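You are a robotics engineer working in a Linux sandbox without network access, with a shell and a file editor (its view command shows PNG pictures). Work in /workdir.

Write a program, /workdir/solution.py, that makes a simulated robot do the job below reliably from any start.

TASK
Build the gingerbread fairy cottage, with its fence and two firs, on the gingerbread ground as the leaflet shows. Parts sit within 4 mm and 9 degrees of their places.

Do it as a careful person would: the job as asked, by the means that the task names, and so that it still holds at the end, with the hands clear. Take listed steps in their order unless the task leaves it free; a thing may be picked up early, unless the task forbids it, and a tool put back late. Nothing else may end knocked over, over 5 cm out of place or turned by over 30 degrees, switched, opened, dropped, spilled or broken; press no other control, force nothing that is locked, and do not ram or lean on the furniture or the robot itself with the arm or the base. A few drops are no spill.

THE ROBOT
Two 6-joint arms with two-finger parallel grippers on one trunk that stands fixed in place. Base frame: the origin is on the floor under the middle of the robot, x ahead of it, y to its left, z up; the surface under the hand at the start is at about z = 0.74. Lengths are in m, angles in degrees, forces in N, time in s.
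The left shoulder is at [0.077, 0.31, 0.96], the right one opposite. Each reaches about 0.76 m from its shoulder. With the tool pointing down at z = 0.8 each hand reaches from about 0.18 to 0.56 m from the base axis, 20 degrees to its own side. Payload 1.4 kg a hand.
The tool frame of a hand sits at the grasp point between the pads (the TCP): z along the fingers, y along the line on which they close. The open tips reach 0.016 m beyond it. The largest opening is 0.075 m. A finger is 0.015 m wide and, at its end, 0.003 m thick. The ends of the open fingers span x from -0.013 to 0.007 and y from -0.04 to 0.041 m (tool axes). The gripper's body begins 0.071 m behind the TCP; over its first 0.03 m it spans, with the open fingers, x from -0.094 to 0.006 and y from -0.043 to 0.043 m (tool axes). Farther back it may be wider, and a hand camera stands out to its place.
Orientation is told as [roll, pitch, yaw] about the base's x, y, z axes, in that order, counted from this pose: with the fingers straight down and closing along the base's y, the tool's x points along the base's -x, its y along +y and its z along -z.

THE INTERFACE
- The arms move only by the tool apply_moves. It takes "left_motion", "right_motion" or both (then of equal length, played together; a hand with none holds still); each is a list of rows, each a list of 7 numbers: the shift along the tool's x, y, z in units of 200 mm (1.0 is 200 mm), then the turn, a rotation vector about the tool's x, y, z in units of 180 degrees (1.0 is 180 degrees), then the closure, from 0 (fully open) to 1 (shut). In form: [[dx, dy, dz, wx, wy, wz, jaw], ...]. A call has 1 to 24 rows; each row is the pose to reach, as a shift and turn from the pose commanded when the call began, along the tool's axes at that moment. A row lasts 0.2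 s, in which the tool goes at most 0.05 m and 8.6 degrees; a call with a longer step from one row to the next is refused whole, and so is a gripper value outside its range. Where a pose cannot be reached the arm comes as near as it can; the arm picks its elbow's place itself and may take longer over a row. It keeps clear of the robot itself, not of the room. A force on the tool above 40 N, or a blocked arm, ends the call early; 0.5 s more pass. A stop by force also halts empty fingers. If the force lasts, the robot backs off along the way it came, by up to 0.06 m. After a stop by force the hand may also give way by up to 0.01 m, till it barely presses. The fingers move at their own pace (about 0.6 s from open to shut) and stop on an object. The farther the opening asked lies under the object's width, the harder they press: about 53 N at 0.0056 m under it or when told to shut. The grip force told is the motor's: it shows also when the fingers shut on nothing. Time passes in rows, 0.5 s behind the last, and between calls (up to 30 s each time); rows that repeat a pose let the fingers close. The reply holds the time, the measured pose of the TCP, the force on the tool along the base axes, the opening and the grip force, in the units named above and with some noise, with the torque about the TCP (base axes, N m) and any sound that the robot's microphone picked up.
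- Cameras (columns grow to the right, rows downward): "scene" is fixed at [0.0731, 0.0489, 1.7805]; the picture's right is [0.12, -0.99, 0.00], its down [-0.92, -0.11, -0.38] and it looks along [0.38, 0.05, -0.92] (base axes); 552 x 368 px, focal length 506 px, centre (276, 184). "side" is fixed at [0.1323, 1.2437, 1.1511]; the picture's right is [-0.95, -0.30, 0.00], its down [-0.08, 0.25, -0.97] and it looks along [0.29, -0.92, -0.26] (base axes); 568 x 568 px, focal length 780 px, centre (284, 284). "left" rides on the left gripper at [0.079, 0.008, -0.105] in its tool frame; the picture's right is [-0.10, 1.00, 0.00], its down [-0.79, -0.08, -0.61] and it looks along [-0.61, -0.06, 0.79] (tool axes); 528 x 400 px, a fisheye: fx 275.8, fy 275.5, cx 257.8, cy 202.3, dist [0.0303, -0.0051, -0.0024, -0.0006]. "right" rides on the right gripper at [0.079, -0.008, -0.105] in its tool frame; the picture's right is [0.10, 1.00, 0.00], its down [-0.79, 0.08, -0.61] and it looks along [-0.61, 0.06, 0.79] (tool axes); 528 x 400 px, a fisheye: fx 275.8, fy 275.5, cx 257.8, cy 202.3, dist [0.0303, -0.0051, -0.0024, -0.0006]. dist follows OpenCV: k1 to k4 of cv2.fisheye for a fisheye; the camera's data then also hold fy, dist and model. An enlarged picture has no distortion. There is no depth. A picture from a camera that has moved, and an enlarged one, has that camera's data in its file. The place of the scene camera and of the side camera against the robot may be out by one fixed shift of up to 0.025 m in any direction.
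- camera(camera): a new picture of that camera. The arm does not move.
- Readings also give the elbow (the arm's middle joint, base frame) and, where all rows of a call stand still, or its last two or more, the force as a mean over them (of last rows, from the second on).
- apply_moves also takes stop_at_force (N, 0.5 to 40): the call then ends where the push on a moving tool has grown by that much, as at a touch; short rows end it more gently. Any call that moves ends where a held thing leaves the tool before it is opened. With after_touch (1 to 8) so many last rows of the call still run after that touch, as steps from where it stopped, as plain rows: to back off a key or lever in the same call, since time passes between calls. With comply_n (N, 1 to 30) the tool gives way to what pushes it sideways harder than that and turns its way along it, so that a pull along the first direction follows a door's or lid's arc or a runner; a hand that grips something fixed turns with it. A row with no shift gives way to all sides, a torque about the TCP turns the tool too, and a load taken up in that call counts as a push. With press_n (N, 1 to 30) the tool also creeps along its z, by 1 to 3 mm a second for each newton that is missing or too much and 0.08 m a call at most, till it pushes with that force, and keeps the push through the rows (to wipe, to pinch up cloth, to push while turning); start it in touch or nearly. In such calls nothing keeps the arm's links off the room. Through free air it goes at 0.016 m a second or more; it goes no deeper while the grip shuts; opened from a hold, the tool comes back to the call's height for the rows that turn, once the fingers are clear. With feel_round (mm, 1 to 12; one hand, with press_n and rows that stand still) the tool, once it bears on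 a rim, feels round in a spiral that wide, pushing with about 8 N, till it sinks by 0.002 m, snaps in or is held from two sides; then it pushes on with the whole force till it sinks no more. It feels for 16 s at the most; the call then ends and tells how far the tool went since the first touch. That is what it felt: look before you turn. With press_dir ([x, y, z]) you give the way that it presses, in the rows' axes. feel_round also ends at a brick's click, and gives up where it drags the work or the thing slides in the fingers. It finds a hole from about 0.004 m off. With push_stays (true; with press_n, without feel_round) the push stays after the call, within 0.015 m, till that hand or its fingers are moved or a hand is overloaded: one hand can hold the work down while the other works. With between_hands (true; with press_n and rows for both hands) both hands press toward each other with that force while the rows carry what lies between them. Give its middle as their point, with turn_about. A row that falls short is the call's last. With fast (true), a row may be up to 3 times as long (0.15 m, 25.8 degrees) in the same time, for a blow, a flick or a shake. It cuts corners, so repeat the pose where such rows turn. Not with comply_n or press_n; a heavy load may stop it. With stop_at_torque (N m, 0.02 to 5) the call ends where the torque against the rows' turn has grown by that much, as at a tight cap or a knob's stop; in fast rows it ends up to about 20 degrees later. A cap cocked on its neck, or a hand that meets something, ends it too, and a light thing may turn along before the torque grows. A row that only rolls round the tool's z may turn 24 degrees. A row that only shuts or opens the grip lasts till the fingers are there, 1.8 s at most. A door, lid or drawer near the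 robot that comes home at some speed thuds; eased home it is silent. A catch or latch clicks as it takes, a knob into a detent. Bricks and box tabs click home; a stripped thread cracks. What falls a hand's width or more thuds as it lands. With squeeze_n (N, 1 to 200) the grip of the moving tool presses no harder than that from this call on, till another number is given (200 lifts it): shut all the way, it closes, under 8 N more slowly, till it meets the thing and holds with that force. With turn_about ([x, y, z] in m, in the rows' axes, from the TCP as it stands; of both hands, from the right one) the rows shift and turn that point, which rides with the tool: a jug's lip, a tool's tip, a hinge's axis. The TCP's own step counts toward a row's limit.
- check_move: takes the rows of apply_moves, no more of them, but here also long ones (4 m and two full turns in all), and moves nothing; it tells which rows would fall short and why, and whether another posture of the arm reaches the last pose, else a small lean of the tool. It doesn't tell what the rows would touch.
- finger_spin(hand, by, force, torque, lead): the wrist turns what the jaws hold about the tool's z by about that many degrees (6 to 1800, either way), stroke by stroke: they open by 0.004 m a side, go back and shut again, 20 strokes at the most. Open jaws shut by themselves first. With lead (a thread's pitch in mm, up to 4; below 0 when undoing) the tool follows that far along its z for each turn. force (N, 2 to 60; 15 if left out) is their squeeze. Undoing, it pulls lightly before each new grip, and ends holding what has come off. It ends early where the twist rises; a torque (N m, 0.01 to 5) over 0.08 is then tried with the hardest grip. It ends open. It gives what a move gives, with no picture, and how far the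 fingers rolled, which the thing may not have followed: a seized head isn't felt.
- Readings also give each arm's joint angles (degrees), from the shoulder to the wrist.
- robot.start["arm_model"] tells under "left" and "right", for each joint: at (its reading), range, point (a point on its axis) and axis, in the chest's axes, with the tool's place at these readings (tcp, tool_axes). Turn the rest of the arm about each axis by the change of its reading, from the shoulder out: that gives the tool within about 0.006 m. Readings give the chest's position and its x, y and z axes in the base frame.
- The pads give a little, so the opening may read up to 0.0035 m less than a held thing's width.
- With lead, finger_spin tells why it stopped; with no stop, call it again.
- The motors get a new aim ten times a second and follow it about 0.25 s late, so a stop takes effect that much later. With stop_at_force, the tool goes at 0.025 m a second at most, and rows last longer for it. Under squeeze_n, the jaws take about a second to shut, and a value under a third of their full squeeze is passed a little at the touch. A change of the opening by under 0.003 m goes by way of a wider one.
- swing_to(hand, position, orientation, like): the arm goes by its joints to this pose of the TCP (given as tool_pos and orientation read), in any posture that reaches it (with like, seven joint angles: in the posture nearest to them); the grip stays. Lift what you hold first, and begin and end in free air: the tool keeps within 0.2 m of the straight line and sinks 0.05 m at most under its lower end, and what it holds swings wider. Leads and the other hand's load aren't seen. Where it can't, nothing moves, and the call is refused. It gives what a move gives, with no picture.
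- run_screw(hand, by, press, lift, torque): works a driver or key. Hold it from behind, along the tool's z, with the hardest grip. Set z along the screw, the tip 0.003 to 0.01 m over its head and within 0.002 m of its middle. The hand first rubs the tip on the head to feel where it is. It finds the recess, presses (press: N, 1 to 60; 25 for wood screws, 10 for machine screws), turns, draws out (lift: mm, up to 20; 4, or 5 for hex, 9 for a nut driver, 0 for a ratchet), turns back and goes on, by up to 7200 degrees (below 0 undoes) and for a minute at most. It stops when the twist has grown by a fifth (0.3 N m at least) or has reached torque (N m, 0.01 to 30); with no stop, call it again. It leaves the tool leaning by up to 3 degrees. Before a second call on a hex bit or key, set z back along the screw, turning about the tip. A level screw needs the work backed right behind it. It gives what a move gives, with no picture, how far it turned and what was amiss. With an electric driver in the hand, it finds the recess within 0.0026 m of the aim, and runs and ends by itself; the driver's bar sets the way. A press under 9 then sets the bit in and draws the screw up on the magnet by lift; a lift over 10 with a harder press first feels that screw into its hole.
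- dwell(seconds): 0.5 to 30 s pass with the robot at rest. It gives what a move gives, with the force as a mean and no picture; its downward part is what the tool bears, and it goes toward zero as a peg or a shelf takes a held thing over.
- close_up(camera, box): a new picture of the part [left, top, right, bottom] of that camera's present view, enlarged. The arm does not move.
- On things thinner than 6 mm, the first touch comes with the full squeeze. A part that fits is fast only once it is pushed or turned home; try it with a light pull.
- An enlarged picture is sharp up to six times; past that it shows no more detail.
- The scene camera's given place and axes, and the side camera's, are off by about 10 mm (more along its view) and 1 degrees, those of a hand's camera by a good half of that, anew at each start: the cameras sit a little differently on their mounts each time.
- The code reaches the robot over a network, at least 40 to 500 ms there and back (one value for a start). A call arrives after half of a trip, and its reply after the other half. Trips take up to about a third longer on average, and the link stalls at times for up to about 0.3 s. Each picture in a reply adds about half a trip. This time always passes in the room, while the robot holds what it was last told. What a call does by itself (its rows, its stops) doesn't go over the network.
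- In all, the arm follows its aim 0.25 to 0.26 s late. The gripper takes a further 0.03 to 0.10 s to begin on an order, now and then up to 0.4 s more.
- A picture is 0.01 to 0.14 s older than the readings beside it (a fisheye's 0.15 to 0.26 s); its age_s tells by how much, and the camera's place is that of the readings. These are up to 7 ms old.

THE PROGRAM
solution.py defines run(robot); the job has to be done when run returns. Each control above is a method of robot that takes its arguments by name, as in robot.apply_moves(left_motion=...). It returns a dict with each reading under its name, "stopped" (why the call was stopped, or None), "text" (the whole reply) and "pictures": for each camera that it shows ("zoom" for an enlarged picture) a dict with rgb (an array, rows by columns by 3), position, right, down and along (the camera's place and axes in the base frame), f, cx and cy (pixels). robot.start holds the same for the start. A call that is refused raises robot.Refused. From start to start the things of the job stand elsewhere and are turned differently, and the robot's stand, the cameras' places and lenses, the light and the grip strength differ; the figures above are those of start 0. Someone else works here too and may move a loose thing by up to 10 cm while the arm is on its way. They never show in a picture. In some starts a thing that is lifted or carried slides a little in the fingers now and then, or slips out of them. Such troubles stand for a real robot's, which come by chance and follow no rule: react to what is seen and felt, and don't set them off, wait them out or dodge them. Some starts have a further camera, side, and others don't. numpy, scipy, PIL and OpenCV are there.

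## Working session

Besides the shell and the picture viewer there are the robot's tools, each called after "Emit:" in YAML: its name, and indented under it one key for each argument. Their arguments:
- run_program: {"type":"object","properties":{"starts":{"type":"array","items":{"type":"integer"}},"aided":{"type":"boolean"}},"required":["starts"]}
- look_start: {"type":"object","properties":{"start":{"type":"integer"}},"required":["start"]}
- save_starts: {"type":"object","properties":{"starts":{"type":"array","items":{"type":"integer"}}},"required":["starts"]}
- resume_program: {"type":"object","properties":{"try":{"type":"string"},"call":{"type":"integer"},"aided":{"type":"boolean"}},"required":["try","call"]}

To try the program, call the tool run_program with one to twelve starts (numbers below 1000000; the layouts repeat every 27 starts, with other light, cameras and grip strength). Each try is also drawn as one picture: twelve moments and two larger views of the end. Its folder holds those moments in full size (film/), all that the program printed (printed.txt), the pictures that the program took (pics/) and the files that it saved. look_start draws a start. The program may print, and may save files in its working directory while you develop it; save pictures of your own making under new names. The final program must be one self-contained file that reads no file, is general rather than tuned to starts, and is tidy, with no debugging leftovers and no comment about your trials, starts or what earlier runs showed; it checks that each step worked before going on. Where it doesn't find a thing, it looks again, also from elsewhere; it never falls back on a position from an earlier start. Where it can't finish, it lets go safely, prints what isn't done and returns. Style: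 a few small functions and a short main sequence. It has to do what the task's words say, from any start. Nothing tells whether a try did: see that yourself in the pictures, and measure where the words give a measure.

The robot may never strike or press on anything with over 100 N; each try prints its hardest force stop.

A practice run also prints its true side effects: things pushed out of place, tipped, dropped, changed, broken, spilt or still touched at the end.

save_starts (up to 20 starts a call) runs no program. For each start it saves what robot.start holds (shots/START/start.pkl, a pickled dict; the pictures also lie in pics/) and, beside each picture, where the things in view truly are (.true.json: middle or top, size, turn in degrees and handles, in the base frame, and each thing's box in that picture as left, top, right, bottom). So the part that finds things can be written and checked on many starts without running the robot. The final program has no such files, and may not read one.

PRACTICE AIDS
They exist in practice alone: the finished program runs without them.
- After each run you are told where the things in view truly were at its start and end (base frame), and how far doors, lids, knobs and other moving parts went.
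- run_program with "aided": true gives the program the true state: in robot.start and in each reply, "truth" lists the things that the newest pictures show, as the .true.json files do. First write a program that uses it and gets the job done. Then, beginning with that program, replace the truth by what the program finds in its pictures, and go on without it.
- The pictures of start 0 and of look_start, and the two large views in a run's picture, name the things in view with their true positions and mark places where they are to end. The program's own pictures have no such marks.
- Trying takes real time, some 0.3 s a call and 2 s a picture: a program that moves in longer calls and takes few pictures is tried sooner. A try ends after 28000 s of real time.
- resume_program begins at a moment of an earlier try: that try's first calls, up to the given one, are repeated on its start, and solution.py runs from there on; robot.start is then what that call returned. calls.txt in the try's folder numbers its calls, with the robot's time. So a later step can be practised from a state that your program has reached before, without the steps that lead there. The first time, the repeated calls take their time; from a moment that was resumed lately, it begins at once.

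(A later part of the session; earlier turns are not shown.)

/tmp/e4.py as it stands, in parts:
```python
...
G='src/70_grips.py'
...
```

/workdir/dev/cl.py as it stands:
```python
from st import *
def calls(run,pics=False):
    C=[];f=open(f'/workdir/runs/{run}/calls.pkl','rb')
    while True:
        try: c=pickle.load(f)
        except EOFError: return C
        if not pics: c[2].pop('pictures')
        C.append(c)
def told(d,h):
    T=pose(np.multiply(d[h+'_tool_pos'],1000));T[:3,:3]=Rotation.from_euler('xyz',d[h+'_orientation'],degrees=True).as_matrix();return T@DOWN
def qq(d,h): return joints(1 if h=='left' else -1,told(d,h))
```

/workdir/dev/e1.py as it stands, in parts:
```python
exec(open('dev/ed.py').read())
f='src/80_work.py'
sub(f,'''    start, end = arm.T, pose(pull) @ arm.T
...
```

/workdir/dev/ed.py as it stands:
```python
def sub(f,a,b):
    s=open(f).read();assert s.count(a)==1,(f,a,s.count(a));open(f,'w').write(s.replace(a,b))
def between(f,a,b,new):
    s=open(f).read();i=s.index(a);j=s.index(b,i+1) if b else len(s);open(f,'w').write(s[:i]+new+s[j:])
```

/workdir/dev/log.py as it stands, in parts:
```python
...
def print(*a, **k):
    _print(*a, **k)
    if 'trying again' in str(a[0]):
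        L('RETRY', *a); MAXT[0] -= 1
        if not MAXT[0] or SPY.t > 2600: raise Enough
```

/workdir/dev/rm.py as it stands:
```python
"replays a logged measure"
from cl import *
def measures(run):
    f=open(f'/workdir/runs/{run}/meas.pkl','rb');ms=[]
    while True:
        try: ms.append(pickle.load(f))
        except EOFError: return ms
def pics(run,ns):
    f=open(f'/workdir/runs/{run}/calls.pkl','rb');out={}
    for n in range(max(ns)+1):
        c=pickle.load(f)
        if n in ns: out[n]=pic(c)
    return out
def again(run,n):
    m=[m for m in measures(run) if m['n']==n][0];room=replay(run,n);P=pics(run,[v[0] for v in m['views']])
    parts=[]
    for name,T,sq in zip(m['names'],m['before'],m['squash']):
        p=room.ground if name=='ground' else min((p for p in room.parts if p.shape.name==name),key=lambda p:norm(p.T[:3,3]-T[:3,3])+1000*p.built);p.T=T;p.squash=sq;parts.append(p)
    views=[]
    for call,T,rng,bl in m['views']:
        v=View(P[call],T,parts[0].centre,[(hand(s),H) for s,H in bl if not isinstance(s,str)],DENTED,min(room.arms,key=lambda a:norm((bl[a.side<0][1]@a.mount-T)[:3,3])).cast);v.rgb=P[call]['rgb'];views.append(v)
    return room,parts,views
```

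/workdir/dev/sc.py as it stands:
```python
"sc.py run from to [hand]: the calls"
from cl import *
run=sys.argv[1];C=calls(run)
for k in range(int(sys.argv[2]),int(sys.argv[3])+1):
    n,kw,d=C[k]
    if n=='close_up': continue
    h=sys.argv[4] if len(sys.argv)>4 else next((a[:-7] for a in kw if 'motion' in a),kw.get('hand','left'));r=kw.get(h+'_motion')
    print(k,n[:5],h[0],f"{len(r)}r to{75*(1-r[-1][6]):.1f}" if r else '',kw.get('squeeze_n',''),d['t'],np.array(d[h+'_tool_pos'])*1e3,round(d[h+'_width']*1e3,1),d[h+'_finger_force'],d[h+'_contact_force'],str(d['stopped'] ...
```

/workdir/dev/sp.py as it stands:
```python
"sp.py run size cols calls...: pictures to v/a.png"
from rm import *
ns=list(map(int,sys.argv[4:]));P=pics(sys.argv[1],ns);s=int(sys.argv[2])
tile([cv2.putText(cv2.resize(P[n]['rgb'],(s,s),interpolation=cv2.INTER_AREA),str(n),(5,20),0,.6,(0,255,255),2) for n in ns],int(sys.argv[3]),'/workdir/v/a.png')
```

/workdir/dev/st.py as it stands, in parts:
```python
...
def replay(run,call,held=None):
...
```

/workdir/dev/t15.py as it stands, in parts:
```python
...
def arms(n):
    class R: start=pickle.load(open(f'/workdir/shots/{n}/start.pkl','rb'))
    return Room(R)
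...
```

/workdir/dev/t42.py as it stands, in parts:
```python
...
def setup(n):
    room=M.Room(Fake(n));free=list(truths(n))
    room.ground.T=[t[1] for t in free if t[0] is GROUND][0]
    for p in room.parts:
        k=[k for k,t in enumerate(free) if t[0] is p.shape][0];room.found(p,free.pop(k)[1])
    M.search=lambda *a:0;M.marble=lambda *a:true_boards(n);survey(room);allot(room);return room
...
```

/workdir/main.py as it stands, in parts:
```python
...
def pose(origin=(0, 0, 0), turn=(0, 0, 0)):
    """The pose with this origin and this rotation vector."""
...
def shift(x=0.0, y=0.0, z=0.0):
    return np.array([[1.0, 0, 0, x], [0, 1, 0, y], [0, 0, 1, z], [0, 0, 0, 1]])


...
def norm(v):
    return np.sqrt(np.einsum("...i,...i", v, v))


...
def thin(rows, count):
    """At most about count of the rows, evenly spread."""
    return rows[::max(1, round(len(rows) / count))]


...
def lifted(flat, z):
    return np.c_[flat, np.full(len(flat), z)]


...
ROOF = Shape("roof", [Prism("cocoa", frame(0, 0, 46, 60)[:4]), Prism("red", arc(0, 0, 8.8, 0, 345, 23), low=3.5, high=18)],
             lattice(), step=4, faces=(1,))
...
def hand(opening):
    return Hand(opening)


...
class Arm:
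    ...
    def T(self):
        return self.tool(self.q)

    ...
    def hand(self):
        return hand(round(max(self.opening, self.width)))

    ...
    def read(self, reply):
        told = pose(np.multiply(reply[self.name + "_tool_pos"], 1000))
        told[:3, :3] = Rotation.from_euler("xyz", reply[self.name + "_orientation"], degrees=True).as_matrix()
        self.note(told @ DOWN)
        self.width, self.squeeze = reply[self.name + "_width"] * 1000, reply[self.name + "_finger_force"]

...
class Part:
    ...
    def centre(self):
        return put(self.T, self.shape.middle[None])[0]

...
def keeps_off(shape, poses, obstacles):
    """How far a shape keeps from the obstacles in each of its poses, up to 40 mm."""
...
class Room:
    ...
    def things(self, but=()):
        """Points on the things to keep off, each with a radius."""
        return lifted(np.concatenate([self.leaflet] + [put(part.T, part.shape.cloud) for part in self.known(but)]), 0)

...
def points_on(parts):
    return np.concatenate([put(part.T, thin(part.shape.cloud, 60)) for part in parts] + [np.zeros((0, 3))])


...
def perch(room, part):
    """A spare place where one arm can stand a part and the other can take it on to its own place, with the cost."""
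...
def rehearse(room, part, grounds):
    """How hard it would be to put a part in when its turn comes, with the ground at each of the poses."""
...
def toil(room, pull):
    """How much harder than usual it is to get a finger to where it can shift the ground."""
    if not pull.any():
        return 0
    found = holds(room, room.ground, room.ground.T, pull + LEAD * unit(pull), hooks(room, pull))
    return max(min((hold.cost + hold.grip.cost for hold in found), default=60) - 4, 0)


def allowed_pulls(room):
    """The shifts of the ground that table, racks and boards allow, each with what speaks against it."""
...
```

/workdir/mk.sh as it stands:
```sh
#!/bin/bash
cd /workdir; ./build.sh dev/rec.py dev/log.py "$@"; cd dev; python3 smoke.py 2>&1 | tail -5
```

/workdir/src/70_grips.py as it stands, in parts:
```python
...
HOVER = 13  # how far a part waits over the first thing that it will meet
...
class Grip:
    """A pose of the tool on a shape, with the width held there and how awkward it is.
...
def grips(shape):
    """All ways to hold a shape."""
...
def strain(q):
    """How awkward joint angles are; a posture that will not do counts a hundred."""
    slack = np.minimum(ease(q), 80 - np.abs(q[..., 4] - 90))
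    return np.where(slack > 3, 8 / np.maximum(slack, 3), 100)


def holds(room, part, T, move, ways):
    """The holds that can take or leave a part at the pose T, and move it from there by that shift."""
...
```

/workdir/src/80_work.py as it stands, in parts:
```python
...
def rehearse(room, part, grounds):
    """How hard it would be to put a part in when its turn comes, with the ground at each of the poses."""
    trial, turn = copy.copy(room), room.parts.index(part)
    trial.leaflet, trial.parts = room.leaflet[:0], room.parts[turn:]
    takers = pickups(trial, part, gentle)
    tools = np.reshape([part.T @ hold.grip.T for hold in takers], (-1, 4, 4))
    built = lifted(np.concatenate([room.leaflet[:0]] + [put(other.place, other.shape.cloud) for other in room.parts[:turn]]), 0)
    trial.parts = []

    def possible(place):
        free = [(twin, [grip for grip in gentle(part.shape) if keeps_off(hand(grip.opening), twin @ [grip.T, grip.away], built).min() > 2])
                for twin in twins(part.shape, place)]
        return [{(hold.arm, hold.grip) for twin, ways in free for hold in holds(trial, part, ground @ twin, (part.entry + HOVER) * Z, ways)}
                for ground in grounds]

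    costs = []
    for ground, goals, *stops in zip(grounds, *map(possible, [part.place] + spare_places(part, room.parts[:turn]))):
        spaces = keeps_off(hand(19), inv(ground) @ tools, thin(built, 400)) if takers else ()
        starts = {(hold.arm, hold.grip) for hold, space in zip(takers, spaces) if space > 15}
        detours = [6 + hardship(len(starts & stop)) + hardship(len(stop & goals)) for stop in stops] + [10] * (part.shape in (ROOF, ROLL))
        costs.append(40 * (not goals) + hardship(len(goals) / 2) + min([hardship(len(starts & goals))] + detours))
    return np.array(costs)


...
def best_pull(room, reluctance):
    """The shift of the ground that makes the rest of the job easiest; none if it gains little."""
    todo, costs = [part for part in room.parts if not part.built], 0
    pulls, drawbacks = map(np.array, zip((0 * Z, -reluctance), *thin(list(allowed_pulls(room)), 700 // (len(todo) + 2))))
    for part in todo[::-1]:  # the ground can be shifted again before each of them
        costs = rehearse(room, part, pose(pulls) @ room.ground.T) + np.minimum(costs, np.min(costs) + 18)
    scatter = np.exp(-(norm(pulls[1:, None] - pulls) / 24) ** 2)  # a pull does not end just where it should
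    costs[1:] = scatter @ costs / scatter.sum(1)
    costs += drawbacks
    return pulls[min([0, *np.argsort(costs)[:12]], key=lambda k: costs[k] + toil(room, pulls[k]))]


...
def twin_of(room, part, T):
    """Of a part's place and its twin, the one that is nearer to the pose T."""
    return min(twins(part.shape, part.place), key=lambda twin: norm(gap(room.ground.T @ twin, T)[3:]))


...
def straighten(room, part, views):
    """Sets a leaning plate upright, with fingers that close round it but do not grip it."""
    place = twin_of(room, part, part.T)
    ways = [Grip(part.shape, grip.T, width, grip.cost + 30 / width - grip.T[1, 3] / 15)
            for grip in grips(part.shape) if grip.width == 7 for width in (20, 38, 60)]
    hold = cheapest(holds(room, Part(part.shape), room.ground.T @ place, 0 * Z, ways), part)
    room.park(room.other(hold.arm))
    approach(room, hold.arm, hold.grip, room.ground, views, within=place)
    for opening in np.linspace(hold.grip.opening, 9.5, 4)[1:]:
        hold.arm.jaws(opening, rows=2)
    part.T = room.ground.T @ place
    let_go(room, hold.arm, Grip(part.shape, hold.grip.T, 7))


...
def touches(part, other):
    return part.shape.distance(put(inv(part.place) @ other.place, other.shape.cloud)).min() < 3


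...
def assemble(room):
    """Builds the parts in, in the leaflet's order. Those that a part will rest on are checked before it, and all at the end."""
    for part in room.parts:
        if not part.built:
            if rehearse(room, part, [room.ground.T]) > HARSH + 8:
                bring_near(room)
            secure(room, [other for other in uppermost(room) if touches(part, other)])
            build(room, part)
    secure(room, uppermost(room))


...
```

```bash
cd /workdir; ./lg 041_start46 "" 190 | awk '$1>=181 && $1<=198' | grep -v TRUE; echo ...;  ./lg 041_start46 "" 150 | awk '$1>=240 && $1<=556' | grep "seated\|lay_on\|push_home"; echo ...; ./lg 041_start46 "" 150 | awk '$1>=600' | grep "seated\|RETRY\|built\|plan" | head -24; cat runs/041_start46/printed.txt | tail -3
```

```text
 181 357 measure True [181] wall [0.82] moved [-0.1 1 -0.4 0.1 -0.4 0.3]
 181 357 plan wall left w7 tips [-9.3 43.7 0.] z [-0.41 -0.91 0.] cost 8.5;
 184 363 measure True [181, 184] wall [0.82 0.76] moved [0.1 -0.3 0.3 -0.2 0.1 0.]
 187 368 stroke passed 1.9 sq 19.0/0 tool [0.6 1 1.9 -0.2 -0.1 -0.2] F [-2.4, -0.1, -0.4]
 188 372 clasp 7 -> 5.7 9.0
 194 384 measure True [193, 194] wall [0.72 0.44] moved [0.2 -2.6 0.6 -0.4 0 -1.5] ground [0.52 0.67] moved [-3.2 1.8 3.8 -0.1 0.1 -0.3]
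 195 386 start_in TROUBLE the left arm is at the end of its reach
 196 388 carry_in TROUBLE the left arm is at the end of its reach
 196 388 RETRY the left arm is at the end of its reach; trying again
 198 390 measure True [198] ground [0.72] moved [0.4 -0.8 -1.1 -0.1 -0.1 -0.1]
 198 390 plan wall left w7 tips [-10.1 44 -0.5] z [-0.38 -0.92 -0.01] cost 26.6; right w60 tips [19.7 30 1.] z [-0.28 0 0.96] cost 19.7; left w7 tips [-19.2 47.2 0.] z [-0.53 -0.85 0.] cost 
...
 246 486 push_home True [-1.5 0.8 1.9 -0.5 0 -0.2] F [-3.3, 2.4, 2.1]
 248 486 seated wall True [-0.4 1.9 1.8 -1 0.3 0.2]
 248 486 seated wall True [-0.4 1.9 1.8 -1 0.3 0.2]
 254 492 seated wall True [0.7 1.5 1.5 0.4 1.8 0.4]
 258 498 seated doorway gable True [1.2 0.9 0.9 1.1 -0.4 0.1]
 258 498 seated doorway gable True [1.2 0.9 0.9 1.1 -0.4 0.1]
 258 498 seated doorway gable True [1.2 0.9 0.9 1.1 -0.4 0.1]
 262 504 seated window gable True [0 1.1 0 0 0.1 0.]
 262 504 seated window gable True [0 1.1 0 0 0.1 0.]
 262 504 seated window gable True [0 1.1 0 0 0.1 0.]
 285 556 push_home True [0.1 -0.2 0.2 -0.1 0 -0.1] F [0.2, 0.1, 1.5]
 287 556 seated wall True [0.9 0.4 0.9 -0.3 0.1 -0.1]
 287 556 seated wall True [0.9 0.4 0.9 -0.3 0.1 -0.1]
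 293 561 seated wall True [0.4 0.2 1 0.2 0.6 -0.2]
 324 622 push_home True [-1.1 0.4 2 -0.2 0 -0.5] F [-1.6, -2.3, 1.1]
 326 622 seated fence True [1.2 0.9 0.4 -0.1 0.7 -0.]
 326 622 seated fence True [1.2 0.9 0.4 -0.1 0.7 -0.]
 332 628 seated fence True [0.3 0.8 0 -0.7 0.2 0.1]
 354 678 push_home True [1.2 0.5 -0.1 0.1 0 -0.] F [-0.2, -0.7, 3.1]
 356 678 seated door True [1 1.3 -0.2 1.4 -0.1 -0.4]
 356 678 seated door True [1 1.3 -0.2 1.4 -0.1 -0.4]
 362 684 seated door True [1 0.6 -0.1 -1.1 -0.1 -0.]
 387 736 push_home True [-0.9 0.5 0 -0.1 -0.1 -0.2] F [-1.8, 0.6, 1.5]
 391 738 seated door True [-0.7 1.9 -1.2 -0.2 -0.7 -0.]
 391 738 seated door True [-0.7 1.9 -1.2 -0.2 -0.7 -0.]
 399 746 seated door True [-1.1 0.9 -0.2 -1.1 -1 -0.1]
 426 818 seated doorway gable True [-1.2 -0.2 -0.4 -0.1 0 0.5]
 426 818 seated doorway gable True [-1.2 -0.2 -0.4 -0.1 0 0.5]
 426 818 seated doorway gable True [-1.2 -0.2 -0.4 -0.1 0 0.5]
 430 827 seated window gable True [-0.1 1 0.4 0.3 0 0.]
 430 827 seated window gable True [-0.1 1 0.4 0.3 0 0.]
 430 827 seated window gable True [-0.1 1 0.4 0.3 0 0.]
 490 981 lay_on True [0.5 0.9 -0.4 -0.1 0 -0.3] F [0.0, 0.5, 0.5]
 492 981 seated roof True [0.6 0.1 0.8 1.1 -0.3 -0.5]
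 492 981 seated roof True [0.6 0.1 0.8 1.1 -0.3 -0.5]
 498 987 seated roof True [1 0.5 0.1 0.1 -0.1 0.2]
 502 993 seated roof True [1 1.1 -0.6 0.1 0 0.1]
 502 993 seated roof True [1 1.1 -0.6 0.1 0 0.1]
 502 993 seated roof True [1 1.1 -0.6 0.1 0 0.1]
 518 1028 lay_on True [0 1.3 0.2 0.5 0.1 0.2] F [0.5, 0.4, 2.0]
 520 1028 seated roof True [-0.5 0.8 0.8 0.1 0 0.1]
 520 1028 seated roof True [-0.5 0.8 0.8 0.1 0 0.1]
 526 1034 seated roof True [-0.4 1.4 0.8 0 0.1 0.]
 530 1044 seated roof True [-0.8 1.2 0.2 0 -0.2 0.2]
 530 1044 seated roof True [-0.8 1.2 0.2 0 -0.2 0.2]
 530 1044 seated roof True [-0.8 1.2 0.2 0 -0.2 0.2]
 546 1076 lay_on True [0.7 3.5 0.4 0.1 0.2 0.1] F [2.9, 1.1, 0.8]
 548 1076 seated ridge roll True [1.5 3.9 0.7 0 0.7 -0.]
 548 1076 seated ridge roll True [1.5 3.9 0.7 0 0.7 -0.]
 554 1082 seated ridge roll True [-0.3 0.9 1 -0.1 0.3 0.]
...
 603 1172 seated forked fir half True [-0.3 1.2 -0.2 -1 0.2 0.4]
 603 1172 seated forked fir half True [-0.3 1.2 -0.2 -1 0.2 0.4]
 609 1178 seated forked fir half True [-0.3 1 0.4 -0.1 0 0.2]
 609 1178 STATE built forked fir half
 615 1186 seated forked fir half True [0.3 0.6 -0.2 0.2 -0.3 -0.6]
 615 1186 seated forked fir half True [0.3 0.6 -0.2 0.2 -0.3 -0.6]
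 615 1186 seated forked fir half True [0.3 0.6 -0.2 0.2 -0.3 -0.6]
 617 1191 plan pointed fir half right w38 tips [0 51.5 -4.8] z [0 -0.89 -0.45] cost 49.1; left w7 tips [-4.5 30.5 0.] z [1 0 0.] cost 43.2; right w38 
 617 1191 plan pointed fir half right w38 tips [0 50.1 -3.4] z [0 -0.95 -0.31] cost 1.9;
 617 1191 plan pointed fir half left w38 tips [0 49 0.] z [0 -1 -0.] cost 1.2;
 619 1196 plan pointed fir half right w38 tips [0 50.1 -3.4] z [0 -0.95 -0.31] cost 1.9;
 646 1247 seated pointed fir half False [-1.8 1.8 -2.2 -1 0.6 0.8]
 648 1250 seated pointed fir half False [-1.8 1.8 -2.4 -1.1 0.6 0.8]
 648 1250 seated pointed fir half False [-1.8 1.8 -2.4 -1.1 0.6 0.8]
 664 1275 seated pointed fir half True [-1.1 -0.4 -1.1 0.1 -0.4 0.]
 664 1275 seated pointed fir half True [-1.1 -0.4 -1.1 0.1 -0.4 0.]
 672 1286 seated pointed fir half True [-1.1 0.3 -1 0.1 -0.2 -0.]
 676 1294 plan pointed fir half left w38 tips [0 49 0.] z [0 -1 -0.] cost 1.9;
 699 1340 seated pointed fir half True [0 1.9 1.7 0.3 -0.3 -0.8]
 699 1340 seated pointed fir half True [0 1.9 1.7 0.3 -0.3 -0.8]
 705 1346 seated pointed fir half True [-0.2 1 1.2 0.5 -0.6 -0.2]
 705 1346 STATE built pointed fir half
 709 1352 seated forked fir half True [0.4 1 -0.1 -0.4 0.2 -0.]
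 709 1352 seated forked fir half True [0.4 1 -0.1 -0.4 0.2 -0.]
something is in the way of the fingers at the ridge roll; trying again
The ridge roll may not sit well.
end t=1856 calls=968 cpu=273 built=13 
```

View /workdir/runs/041_start46/film.png

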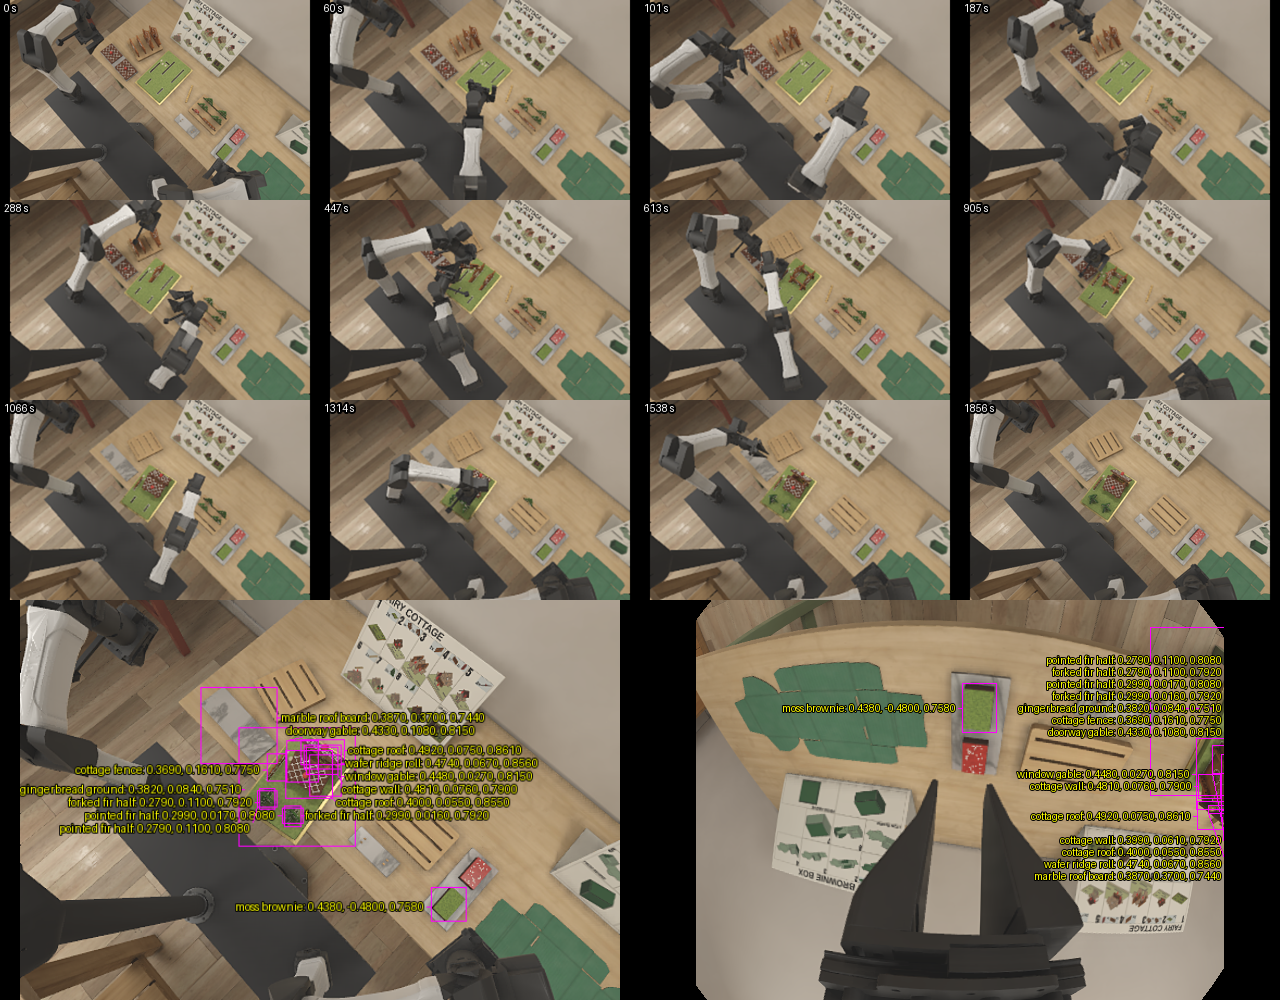

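```bash
cd /workdir; ./lg 041_start46 "" 165 | awk '$1>=709' | grep -v "  stroke\|TRUE\|STATE\|TROUBLE" | uniq | head -48
```

```text
 709 1352 measure True [709, 707] forked fir half [0.6 0.45] moved [2.5 0.1 -3.2 -0.3 0.1 -0.2] ground [0.54 0.73] moved [1.7 3 -0.1 0.1 0 -0.1]
 709 1352 seated forked fir half True [0.4 1 -0.1 -0.4 0.2 -0.]
 711 1356 measure True [711] pointed fir half [0.65] moved [-12.4 8.2 -11.1 2 0.9 -0.3]
 711 1356 plan pointed fir half right w38 tips [0 50.1 3.4] z [0 -0.95 0.31] cost 1.6;
 714 1362 measure True [711, 714] pointed fir half [0.76 0.76] moved [-2.2 4.2 -2 -0.4 -0.7 -0.1]
 717 1367 stroke passed 3.7 sq 49.7/0 tool [2.1 -0.5 3.2 0 0.2 -0.2] F [-8.1, -1.8, -0.3]
 718 1370 clasp 38 -> 37.9 5.5
 723 1379 measure True [722, 723] pointed fir half [0.49 0.68] moved [0.4 -0.9 -1.1 -1.8 0.3 0.4] ground [0.67 0.56] moved [-0.5 -1.4 -0.6 0 0 -0.]
 725 1383 stroke passed 1.7 sq 37.9/6 load [-0.5 -1.7 0.2 0.2 0.2 0.1] F [0.7, 1.1, 0.3]
 726 1385 start_in True [-0.1 67.4 0.4 0.2 0.2 0.1] F [0.2, 0.2, 0.4]
 732 1398 push_home True [0.8 0.2 0.8 0.1 0.2 0.1] F [0.2, 0.2, 2.0]
 734 1398 measure True [733, 734] pointed fir half [0.31 0.44] moved [-0.3 0.9 -1.1 -0.1 0.2 -0.3] ground [0.56 0.51] moved [-1.1 0.4 -0.3 0 0 -0.1]
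 734 1398 seated pointed fir half True [0.7 1.2 -1.2 -0.2 0.4 -0.1]
 738 1404 let_go right 45
 740 1404 measure False [739, 740] pointed fir half [0.35 0.37] moved [0 0 0 0 0 0.] ground [0.57 0.49] moved [0 0 0 0 0 0.]
 742 1408 measure True [742, 739, 740] pointed fir half [0.17 0 0.08] moved [-0.3 0.4 0.7 0.1 -0.3 -0.3] ground [0.46 0.56 0.48] moved [-0.6 0.4 0.9 0 0 0.]
 742 1408 seated pointed fir half True [0.8 0.7 -1.1 -0.1 0.1 -0.4]
 746 1417 measure True [746, 744] fence [0.42 0.72] moved [-0.5 0 0.8 1.6 0.2 -0.2] ground [0.69 0.71] moved [0.6 -2.2 -0.1 0 0 0.4]
 746 1417 seated fence True [-1.4 0.8 -1.5 1 0 -0.]
 750 1422 measure False [750, 748] door [0.79 0.11] moved [0 0 0 0 0 -0.] ground [0.78 0.5] moved [0 0 0 0 0 0.]
 752 1428 measure True [752, 750, 748] door [0.11 0.76 0.13] moved [-3.1 -0.7 -2.4 -3.8 7.4 10.4] ground [0.55 0.79 0.49] moved [1.5 0.9 0.3 0 0 -0.3]
 752 1428 seated door False [-2.8 -0.2 -1.4 -4.9 6.9 10.2]
 754 1431 measure True [754, 752, 750, 748] door [0.59 0.54 0.17 0.23] moved [-1.1 -3 -0.9 -1.7 -3.6 -1.3] ground [0.61 0.53 0.81 0.48] moved [0.1 0.1 -0.1 0 0 -0.1]
 754 1431 seated door False [-3.3 -3.4 -1.9 -6.3 3.2 9.1]
 754 1431 RETRY another part rests on the door; trying again
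 756 1435 measure True [756] ground [0.57] moved [0.3 2.1 0.2 0 -0.1 1.4]
 760 1441 measure True [760, 758] door [0.77 0.62] moved [3.2 4.1 -0.8 -8.2 -3.2 -9.6] ground [0.64 0.67] moved [-1.4 -1.2 0.3 0 0.1 -1.2]
 760 1441 seated door False [-0.5 0.7 -5.5 -14.4 0 0.1]
 763 1449 measure True [763, 760, 758] door [0.7 0.8 0.65] moved [-0.2 -0.1 0 -0.1 0.1 -0.1] ground [0.76 0.67 0.68] moved [0.1 -0.1 0 0 0 -0.]
 763 1449 seated door False [-0.8 0.5 -5.4 -14.4 0.1 -0.1]
 767 1461 measure True [763, 760, 758, 767] ground [0.76 0.66 0.68 0.57] moved [1.1 -0.1 0.1 -0.1 -0.1 -0.1]
 770 1466 stroke passed 2.9 sq 72.2/0 tool [0.8 -2.5 2.9 0.5 0.1 -0.3] F [-0.5, 0.2, 1.2]
 771 1469 stroke passed 2.8 sq 72.2/0 tool [-0.1 0.1 2.8 0.4 -0.2 0.1] F [-1.9, 0.5, 0.7]
 778 1482 let_go left 19
 778 1482 straightened door
 780 1485 measure True [780] ground [0.57] moved [0.5 1.1 0.7 0 0.1 0.5]
 784 1490 measure True [784, 782] door [0.6 0.32] moved [-0.3 -6.2 6.1 -6.6 -2.1 -7.6] ground [0.67 0.59] moved [-2.3 -1.7 -1.3 0 0 -0.3]
 784 1490 seated door False [-1.5 -4.9 3.7 -6.5 -1.8 -7.5]
 786 1494 measure True [786, 784, 782] door [0.27 0.63 0.42] moved [-0.1 2.3 0.3 6.1 1.4 3.8] ground [0.78 0.7 0.64] moved [0.5 -0.3 0.5 0 0 0.]
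 786 1494 seated door False [-1.6 -3.2 4.2 -0.4 -0.6 -3.7]
 786 1494 RETRY another part rests on the door; trying again
 788 1497 measure True [788] ground [0.4] moved [0.2 -1 0.7 0.1 -0.1 0.9]
 792 1503 measure True [792, 790] door [0.85 0.82] moved [-2.9 2.4 -0.7 6.7 -1 3.7] ground [0.51 0.61] moved [0.7 1.8 -1.8 -0.1 0.1 -1.1]
 792 1503 seated door False [-1 1 3.4 6.3 -0.8 -0.2]
 794 1508 measure True [794, 792, 790] door [0.85 0.86 0.82] moved [0.2 0.1 -0.1 0 0 0.3] ground [0.72 0.59 0.63] moved [-0.1 -0.1 -0.1 0 0 -0.]
 794 1508 seated door False [-0.8 1.2 3.2 6.2 -0.7 0.1]
 796 1510 measure True [794, 792, 790, 796] ground [0.71 0.59 0.63 0.41] moved [1.3 0.9 1.2 0 0 -0.1]
 799 1516 stroke passed 2.5 sq 32.5/0 tool [0.2 1.2 2.5 -0.1 0 0.1] F [-0.1, 1.0, 0.4]
```

```bash
cd /workdir; ./lg 041_start46 "" 150 | awk '$1>=800' | grep -v "  stroke\|TRUE\|STATE\|TROUBLE" | uniq | head -34; cd dev; python sp.py 041_start46 250 5 748 750 752 760 763 784 792 810 812 814
```

```text
 806 1526 let_go left 19
 806 1526 straightened door
 810 1533 measure False [810, 808] ridge roll [0 0.] moved [0 0 0 0 0 -0.] ground [0.72 0.72] moved [0 0 0 0 0 -0.]
 812 1536 measure False [812, 810, 808] ridge roll [0.05 0 0.03] moved [0 0 0 0 0 -0.] ground [0.59 0.72 0.72] moved [0 0 0 0 0 -0.]
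 814 1538 measure False [814, 812, 810, 808] ridge roll [0.38 0.05 0 0.] moved [0 0 0 0 0 -0.] ground [0.66 0.59 0.72 0.73] moved [0 0 0 0 0 -0.]
 818 1547 pose ridge roll [818] [559.9 88.4 777.9] 1.48 0.45
 822 1554 identify ridge roll False left 1
 822 1554 pose ridge roll [818] [558.4 86.7 779.4] 1.47 0.47
 826 1560 identify ridge roll False left 1
 826 1560 pose ridge roll [818] [544.9 71.5 793.5] 1.43 0.53
 832 1568 identify ridge roll False left 1
 838 1578 pose ridge roll [838] [534.3 -75.9 776.] 1.22 0.41
 840 1582 identify ridge roll False left 1
 840 1582 pose ridge roll [838] [533.5 -72 781.9] 1.26 0.68
 842 1585 identify ridge roll False left 1
 844 1587 identify ridge roll False left 1
 848 1592 identify ridge roll False left 1
 851 1600 identify ridge roll False left 1
 853 1603 identify ridge roll False left 1
 853 1603 RETRY the ridge roll is not to be found; trying again
 856 1619 measure True [856] ground [0.67] moved [-2.4 -0.1 0.1 -0.1 0 0.3]
 860 1625 measure False [860, 858] ridge roll [0.19 0.] moved [0 0 0 0 0 0.] ground [0.73 0.76] moved [0 0 0 0 0 0.]
 862 1628 measure False [862, 860, 858] ridge roll [0.2 0.19 0.05] moved [0 0 0 0 0 0.] ground [0.69 0.74 0.76] moved [0 0 0 0 0 0.]
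 864 1634 measure False [864, 862, 860, 858] ridge roll [0.02 0.17 0.17 0.03] moved [0 0 0 0 0 0.] ground [0.68 0.69 0.74 0.77] moved [0 0 0 0 0 0.]
 868 1642 pose ridge roll [868] [506.2 -5 810.8] 0.99 0.72
 870 1645 identify ridge roll False left 1
 870 1645 pose ridge roll [868] [514.5 22.8 794.7] 1.27 0.39
 872 1650 identify ridge roll False left 1
 874 1655 pose ridge roll [874] [510.2 17.6 794.7] 1.31 0.30
 876 1659 identify ridge roll False left 1
 876 1659 pose ridge roll [874] [508.5 17 796.8] 1.32 0.42
 878 1662 identify ridge roll False left 1
 878 1662 pose ridge roll [874] [510.4 16.5 796.6] 1.30 0.32
 880 1664 identify ridge roll False left 1
```

View /workdir/v/a.png

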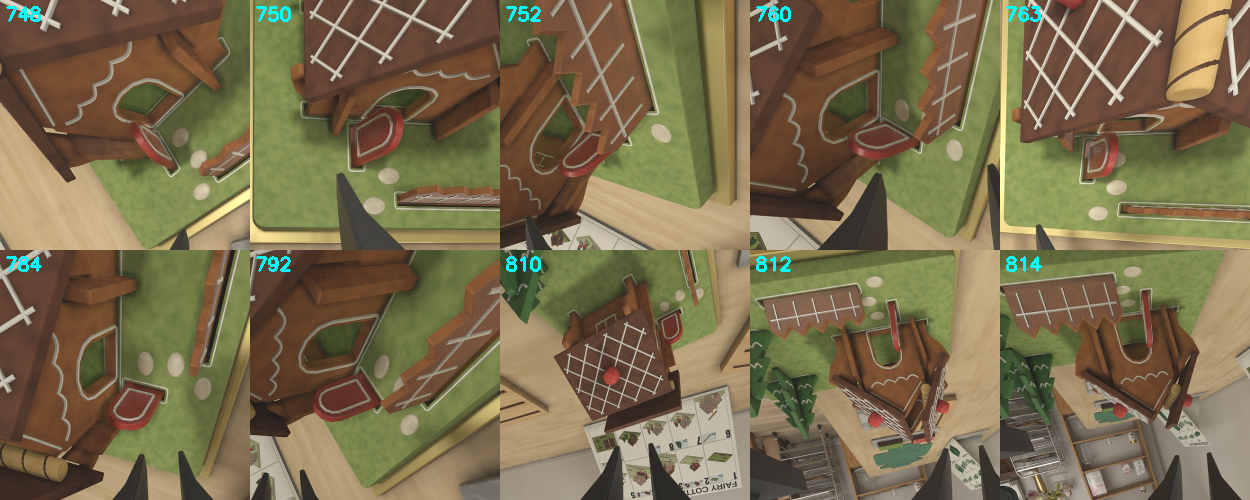

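```bash
cd /workdir/dev; python sc.py 041_start46 768 779 left | cut -c1-110; cat > t106.py <<'E'
from st import *
room=replay('041_start46',771);arm=room.arms[0]
print(arm.T.round(2))
for p in room.parts:
    s=[M.keeps_off(hand(o),arm.T[None],M.lifted(M.points_on([p]),0))[0] for o in (72,50,30,10)]
    if min(s)<20: print(p.shape.name,np.array(s))
E
python t106.py; grep -n "def keeps_off" -A14 ../src/*.py | cut -d- -f3-
```

```text
768 apply l 2r to72.0  1461.9 [441.6 172.1 820.5] 72.2 0.0 [1.3, 0.0, 0.5]  
769 apply l 4r to72.0  1463.3 [444.7 153.1 806.5] 72.2 0.1 [-0.3, 0.6, 0.7]  
770 apply l 12r to72.0  1466.3 [443.8 143.1 793.8] 72.2 0.0 [-0.5, 0.2, 1.2]  
771 apply l 12r to72.0  1469.3 [446.4 143.1 794.6] 72.2 0.1 [-1.9, 0.5, 0.7]  
772 apply l 2r to51.2  1472.2 [447.5 143.4 794.1] 51.3 0.0 [-1.8, -0.2, -0.6]  
773 apply l 2r to30.3  1474.2 [450.1 143.1 795.1] 30.8 1.2 [0.4, 1.1, 0.6]  
774 apply l 2r to9.5  1476.4 [449.9 144.2 794.2] 9.0 0.4 [0.2, 0.0, 0.1]  
775 apply l 1r to9.5  1477.2 [449.9 144.2 794.4] 9.1 0.9 [0.3, 0.8, 0.4]  
776 apply l 4r to11.5  1479.1 [450.4 143.5 794. ] 11.2 0.0 [0.3, 0.4, -0.2]  
777 apply l 1r to19.0  1480.1 [451.  143.6 795.3] 19.2 0.0 [0.0, 0.0, 0.8]  
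778 apply l 6r to19.0  1481.9 [441.7 171.8 816. ] 19.2 0.1 [-0.2, -0.1, 0.1]  
779 apply l 10r to19.0  1484.7 [356.5 364.  896.3] 19.2 0.1 [-0.2, -0.1, -1.1]  
[[ -0.1   1.    0.1 446.2]
 [  0.7   0.2  -0.7 141.6]
 [ -0.7  -0.   -0.7 787.9]
 [  0.    0.    0.    1. ]]
doorway gable [9.  8.6 8.6 7. ]
wall [10.7  0.3 -0.8  5.8]
wall [17.8 28.5 38.5 40. ]
fence [ 7.   7.   9.7 19. ]
door [30.7 19.7 10.1  0.5]
roof [9.  3.  3.  4.6]
roof [ 4.7  6.  13.3 15.6]
ridge roll [ 8.8 -0.6 -0.7 -3.4]
../src/50_room.py:29:def keeps_off(shape, poses, obstacles):
    """How far a shape keeps from the obstacles in each of its poses, up to 40 mm."""
    middles = put(poses, shape.middle[None])[:, 0]
    reach = shape.radius + 40 + obstacles[:, 3]
    close = box_distance(obstacles[:, :3], middles.min(0), middles.max(0)) < reach
    obstacles, reach = obstacles[close], reach[close]
    which, point = np.nonzero(norm(obstacles[:, :3] - middles[:, None]) < reach)
    local = np.einsum("ni,nij->nj", obstacles[point, :3] - poses[which, :3, 3], poses[which, :3, :3])
    least = np.full(len(poses), 40.0)
    np.minimum.at(least, which, shape.distance(local) - obstacles[point, 3])
    return least


def leg(a, b):
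    return np.linspace(a, b, int(np.abs(b - a).max() / 2) + 2)
```

```bash
cd /workdir; python - <<'E'
exec(open('dev/ed.py').read())
sub('src/80_work.py','''    place = twin_of(room, part, part.T)
    ways = [Grip(part.shape, grip.T, width, grip.cost + 30 / width - grip.T[1, 3] / 15)
            for grip in grips(part.shape) if grip.width == 7 for width in (20, 38, 60)]
''','''    place, obstacles, ways = twin_of(room, part, part.T), room.things(but=[part, room.ground]), []
    for grip in filter(lambda grip: grip.width == 7, grips(part.shape)):
        poses, space = room.ground.T @ place @ grip.T @ [shift(z=3), shift(z=-10)], np.inf
        for width in -3, 8, 20, 38, 60:
            space = min(space, keeps_off(hand(width + 12), poses, obstacles).min())
            ways += [Grip(part.shape, grip.T, width, grip.cost + 30 / width + 20 / space - grip.T[1, 3] / 15)] if width > 8 and space > 4 else []
''')
sub('src/80_work.py','''if touches(part, other)])
            build''','''if part.shape is ROOF or touches(part, other)])
            build''')
sub('src/80_work.py','''Those that a part will rest on are checked''','''Those that a part will cover are checked''')
sub('src/70_grips.py','''    return np.where(slack > 3, 8 / np.maximum(slack, 3), 100)''','''    stretch = 12 * np.exp((37 - q[..., 2]) / 5)  # with the elbow nearly straight, a degree of it is less than a millimetre
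    return np.where(slack > 3, 8 / np.maximum(slack, 3) + stretch, 100)''')
sub('src/80_work.py','''        return [{(hold.arm, hold.grip) for twin, ways in free for hold in holds(trial, part, ground @ twin, (part.entry + HOVER) * Z, ways)}
                for ground in grounds]''','''        return [{(hold.arm, hold.grip) for twin, ways in free for hold in holds(trial, part, ground @ twin, rise, ways) if hold.cost < 6}
                for ground in grounds]''')
sub('src/80_work.py','''    trial, turn = copy.copy(room), room.parts.index(part)''','''    trial, turn, rise = copy.copy(room), room.parts.index(part), (part.entry + HOVER) * Z''')
E
grep -n "strain(" src/*.py | cut -c1-190; ./mk.sh; cd dev; cat t42.py | head -40
```

```text
src/70_grips.py:116:def strain(q):
src/70_grips.py:135:            effort = strain(q).max(1) + 100 * too_low
src/80_work.py:70:    cost = strain(q).max(1).sum(0) + rows_between(giver.q, q[0, 0]) / 20 + rows_between(taker.q, q[1, 0]) / 40 + abs(lever) / 20
src/80_work.py:121:    cost = strain(q).max(1) + np.ptp(points[..., 2], axis=1) / 4 + rows_between(arm.q, q[:, 0]) / 10 + 15 * (to_board < 30)
src/80_work.py:125:    awkward = [strain(hold.arm.solve(np.array([flat, shift(z=40) @ flat]) @ hold.grip.T)).max(0) for hold in thin(onward(room, part), 24)]
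end t=47 calls=17 cpu=1 built=0 
"planner only: for each layout the plans for all parts"
from fake import *
np.set_printoptions(precision=0,suppress=True,linewidth=220)
def setup(n):
    room=M.Room(Fake(n));free=list(truths(n))
    room.ground.T=[t[1] for t in free if t[0] is GROUND][0]
    for p in room.parts:
        k=[k for k,t in enumerate(free) if t[0] is p.shape][0];room.found(p,free.pop(k)[1])
    M.search=lambda *a:0;M.marble=lambda *a:true_boards(n);survey(room);allot(room);return room
def chain_(h):
    t=''
    while isinstance(h,Hold): t+=f'{h.arm.name[0].upper()}{h.grip.width:.0f}';h=h.then
    return t
def walk(room):
    for part in room.parts:
        yield part
        part.T=room.ground.T@part.place;part.built=True
def counts(room,part):
    ways=grips(part.shape);S=holds(room,part,part.T,headroom(room,part)*Z,ways)
    G=[h for tw in twins(part.shape,part.place) for h in holds(room,part,room.ground.T@tw,(part.entry+HOVER)*Z,ways)]
    f=lambda H:' '.join(f'{k}x{v}' for k,v in sorted(collections.Counter(f'{h.arm.name[0].upper()}{h.grip.width:.0f}' for h in H).items()))
    return f'at {part.centre} S[{f(S)}] G[{f(G)}]'
import collections
def shove(room,rel):
    t0=time.time();pull=best_pull(room,rel);T=room.ground.T;blocking=in_way(room,pull);tl=toil(room,pull)
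    room.found(room.ground,pose(pull)@T)
    for p in blocking: p.T=p.T.copy();p.T[:2,3]=(340,-230) if p.shape is ROLL else (330,400)
    return f' <{time.time()-t0:.0f}s to{room.ground.T[:2,3]} toil{tl:.0f} {[p.shape.name[:4] for p in blocking] or ""}>'
if __name__=='__main__':
  for n in map(int,sys.argv[1:]):
    room=setup(n);T=room.ground.T
    out=f'{n} G{T[:2,3]} yaw {np.degrees(np.arctan2(T[1,0],T[0,0])):.0f}'
    for part in room.parts:
        while part.racked and part.centre[0]>500 and not pickups(room,part,gentle):
            out+=' RACK'+part.shape.name[:2]
            for o in [o for o in room.parts if o.racked and norm(o.centre-part.centre)<180]: o.T=shift(-60)@o.T
    out+=shove(room,4)
    for part in walk(room):
        if rehearse(room,part,[room.ground.T])>HARSH+8: out+=shove(room,4)
        h=plan(room,part,0);out+=f' {part.shape.name[:2]}:{chain_(h)}'+(f'({h.cost:.0f})' if h else 'NONE')
```

```bash
cd /workdir; sed -i 's/stretch = 12 \* np.exp/stretch = 7 * np.exp/' src/70_grips.py; sed -i 's/if hold.cost < 6}/if hold.cost < 4.5}/' src/80_work.py; ./mk.sh; cd dev; (timeout 560 python t42.py 0 2 3 6 9 > /tmp/a.txt 2>&1 &) ; timeout 560 python t42.py 15 19 20 14 18 > /tmp/b.txt 2>&1; sleep 20; cat /tmp/a.txt /tmp/b.txt | cut -c1-420
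```

```text
end t=47 calls=17 cpu=1 built=0 
0 G[470  77] yaw -9 <17s to[335  37] toil0 > do:L31(1) wi:L31(2) wa:L7(7) wa:L7(6) fe:R7(5) do:R7(8) ro:L18(3) ro:L18(2) ri:R13(3) fo:R38(1) fo:R38(1) po:NONE perch po:R38(2)
2 G[537 172] yaw -176 <23s to[537 172] toil0 > do:L31(2) wi:L31(3) <24s to[359 112] toil3 > wa:L7(7) wa:L7(7) fe:R7(8) do:NONE perch ro:L18(5) ro:L18(2) ri:R13(5) fo:R38(1) fo:R38(1) <6s to[439  32] toil2 > po:R38(1) po:R38(1)
3 G[470 125] yaw 11 <19s to[470 125] toil0 > do:L31(1) wi:L31(2) wa:L7(7) wa:L7(6) fe:R7(5) do:R7(8) ro:L18(3) ro:L18(1) ri:NONE perch <6s to[470 125] toil0 > fo:NONE perch fo:L38(4) <4s to[470 125] toil0 > po:NONE perch <4s to[335  45] toil56 > po:R38(3)
15 G[442  42] yaw -175 <25s to[335  82] toil0 > do:L31(1) wi:L31(1) wa:L7(7) wa:L7(7) fe:R7(8) do:NONE perch ro:L18(4) ro:L18(1) ri:R13(3) fo:R38(2) fo:R38(1) <7s to[455 -18] toil3 > po:R38(1) po:R38(2)
19 G[525  88] yaw -178 <21s to[405  88] toil0 > do:L31(1) wi:L31(3) wa:L7(9) wa:L7(8) fe:R7(6) do:NONE perch <15s to[465  48] toil0 > ro:NONE perch ro:L18(1) ri:R13(5) fo:R38(1) fo:R38(1) po:R38(1) po:R38(1)
20 G[414  21] yaw 8 <17s to[335 -19] toil0 > do:L31(1) wi:L31(1) wa:L7(7) wa:L7(6) fe:R7(5) do:R7(8) ro:L18(3) ro:L18(2) ri:R13(4) fo:R38(1) fo:R38(1) po:R38(3) po:R38(1)
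14 G[469  29] yaw -91 <11s to[469  29] toil0 > do:L31(1) wi:L31(2) wa:L7(8) wa:L7(7) fe:R7(5) do:R7(8) ro:R18(3) ro:L18(1) ri:L13(3) fo:R38(1) fo:R38(1) po:R38(2) po:R38(1)
18 G[521  85] yaw -91 <12s to[475  45] toil0 ['roof']> do:L31(1) wi:L31(2) wa:L7(8) wa:L7(7) fe:R7(5) do:R7(8) ro:NONE perch ro:L18(1) ri:L13(4) fo:R38(1) fo:R38(1) po:R38(3) po:R38(1)
```

```bash
cd /workdir/dev; pkill -f t42.py; tail -n +4 /tmp/a.txt | cut -c1-400; tail -3 t42.py; cat > t107.py <<'E'
from t42 import *
n=int(sys.argv[1]);room=setup(n);G=room.ground.T
print([(p.shape.name[:5],p.centre[:2].round().tolist()) for p in room.parts],room.boards.min(0),room.boards.max(0))
todo=room.parts;al=thin(list(allowed_pulls(room)),46);pulls=np.array([0*Z]+[p for p,c in al]);dr=[0]+[c for p,c in al]
R=np.array([rehearse(room,p,pose(pulls)@G) for p in todo])
for k in [0,*np.argsort(R.sum(0)+dr)[:14]]: print(G[:2,3]+pulls[k][:2],R[:,k],round(dr[k]),round(toil(room,pulls[k])))
E
python t107.py 3
```

```text
        h=plan(room,part,0);out+=f' {part.shape.name[:2]}:{chain_(h)}'+(f'({h.cost:.0f})' if h else 'NONE')
        if not h or h.cost>16: out+=' perch' if perch(room,part) is not None else ' !!'
    print(out.replace('. ',' ').replace('.]',']'),flush=True)
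[('doorw', [568.0, 396.0]), ('windo', [618.0, 396.0]), ('wall', [463.0, 396.0]), ('wall', [513.0, 396.0]), ('fence', [445.0, -213.0]), ('door', [451.0, -117.0]), ('roof', [341.0, 620.0]), ('roof', [350.0, 408.0]), ('ridge', [635.0, -107.0]), ('forke', [493.0, -234.0]), ('forke', [501.0, -130.0]), ('point', [543.0, -237.0]), ('point', [550.0, -134.0])] [ 279. -235.  748.] [404. 673. 769.]
[470. 125.] [  0.   2.   0.   0.   0.   5.   2.   0.  10.  44.   2.  51. 128.] 0 0
[335.  65.] [ 1.  4.  0.  0.  0.  4.  0.  1.  3.  1.  0. 17. 10.] 8 0
[335.  45.] [ 1.  4.  0.  0.  0.  4.  0.  1.  3.  1.  0. 18. 10.] 8 0
[355.  45.] [ 0.  4.  0.  0.  0.  4.  0.  0.  3.  1.  0. 20. 12.] 8 0
[375.  65.] [ 0.  2.  0.  0.  0.  4.  0.  0.  3.  2.  0. 47. 51.] 1 0
[375.  85.] [ 0.  2.  0.  0.  0.  4.  0.  0.  3.  3.  0. 47. 51.] 1 0
[375.  45.] [ 0.  2.  0.  0.  0.  4.  0.  0.  3.  2.  0. 47. 51.] 4 0
[355.  85.] [ 0.  4.  0.  0.  0.  4.  0.  0.  3.  2.  0. 47. 48.] 4 0
[355.  65.] [ 0.  4.  0.  0.  0.  4.  0.  0.  3.  2.  0. 47. 48.] 5 0
[375. 105.] [ 0.  2.  0.  0.  0.  4.  0.  0.  4.  7.  0. 47. 48.] 1 0
[355. 105.] [ 0.  4.  0.  0.  0.  4.  0.  0.  4.  3.  0. 47. 48.] 4 0
[335. 105.] [ 1.  4.  0.  0.  0.  4.  0.  1.  4.  2.  0. 46. 47.] 8 0
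[335.  85.] [ 1.  4.  0.  0.  0.  4.  0.  1.  3.  2.  0. 46. 48.] 8 0
[395.  85.] [ 0.  2.  0.  0.  0.  4.  0.  0.  3.  7.  0. 48. 51.] 1 0
[375. 125.] [ 0.  2.  0.  0.  0.  4.  0.  0.  7.  7.  0. 47. 48.] 1 0
```

```bash
cd /workdir; python - <<'E'
exec(open('dev/ed.py').read())
between('src/80_work.py','    for part in todo[::-1]:  # the ground','    return pulls[min(','''    scatter = np.exp(-(norm(pulls[1:, None] - pulls) / 24) ** 2)  # a pull does not end just where it should
    for part in todo[::-1]:  # the ground can be shifted again before each of them
        ahead = rehearse(room, part, pose(pulls) @ room.ground.T) + np.minimum(ahead, costs.min() + 14)
        costs = np.r_[ahead[0], scatter @ ahead / scatter.sum(1)] + drawbacks
''')
sub('src/80_work.py','''    todo, costs = [part for part in room.parts if not part.built], 0
''','''    todo = [part for part in room.parts if not part.built]
''')
sub('src/80_work.py','''    scatter = np.exp(''','''    ahead, costs = 0, drawbacks
    scatter = np.exp(''')
sub('dev/t42.py',"out+=' perch' if perch(room,part) is not None else ' !!'","out+=f' perch{perch(room,part)[0]:.0f}'")
E
./mk.sh; grep -n "def best_pull" -A12 src/80_work.py; cd dev; (timeout 300 python t42.py 3 6 > /tmp/a.txt 2>&1 &) ; timeout 300 python t42.py 9 2 > /tmp/b.txt 2>&1; sleep 15; cat /tmp/a.txt /tmp/b.txt | cut -c1-420
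```

```text
end t=47 calls=17 cpu=1 built=0 
255:def best_pull(room, reluctance):
256-    """The shift of the ground that makes the rest of the job easiest; none if it gains little."""
257-    todo = [part for part in room.parts if not part.built]
258-    pulls, drawbacks = map(np.array, zip((0 * Z, -reluctance), *thin(list(allowed_pulls(room)), 700 // (len(todo) + 2))))
259-    ahead, costs = 0, drawbacks
260-    scatter = np.exp(-(norm(pulls[1:, None] - pulls) / 24) ** 2)  # a pull does not end just where it should
261-    for part in todo[::-1]:  # the ground can be shifted again before each of them
262-        ahead = rehearse(room, part, pose(pulls) @ room.ground.T) + np.minimum(ahead, costs.min() + 14)
263-        costs = np.r_[ahead[0], scatter @ ahead / scatter.sum(1)] + drawbacks
264-    return pulls[min([0, *np.argsort(costs)[:12]], key=lambda k: costs[k] + toil(room, pulls[k]))]
265-
266-
267-def draw_ground(room, pull):
3 G[470 125] yaw 11 <20s to[335  45] toil0 > do:L31(1) wi:L31(2) wa:L7(7) wa:L7(6) fe:R7(5) do:R7(8) ro:L18(2) ro:L18(3) ri:R13(8) fo:R38(2) fo:R38(1) po:NONE perch3 po:R38(3)
6 G[402  57] yaw -165 <24s to[335 -23] toil0 ['ridg']> do:L31(1) wi:L31(1) wa:L7(7) wa:L7(7) fe:R7(5) do:R7(8) ro:L18(4) ro:L18(1) ri:R13(3) fo:R38(3) fo:R38(1) <5s to[455  77] toil4 > po:R38(1) po:R38(1)
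9 G[359 -22] yaw 11 <24s to[335 -42] toil0 > do:L31(1) wi:L31(1) wa:L7(7) wa:L7(6) fe:R7(5) do:R7(7) ro:L18(4) ro:L18(2) ri:R13(2) fo:R38(1) fo:R38(1) po:R38(2) po:R38(1)
2 G[537 172] yaw -176 <24s to[359 112] toil0 > do:L31(1) wi:L31(3) wa:L7(7) wa:L7(7) fe:R7(8) do:NONE perch7 ro:L18(5) ro:L18(2) ri:R13(5) fo:R38(1) fo:R38(1) <5s to[439  32] toil2 > po:R38(1) po:R38(1)
```

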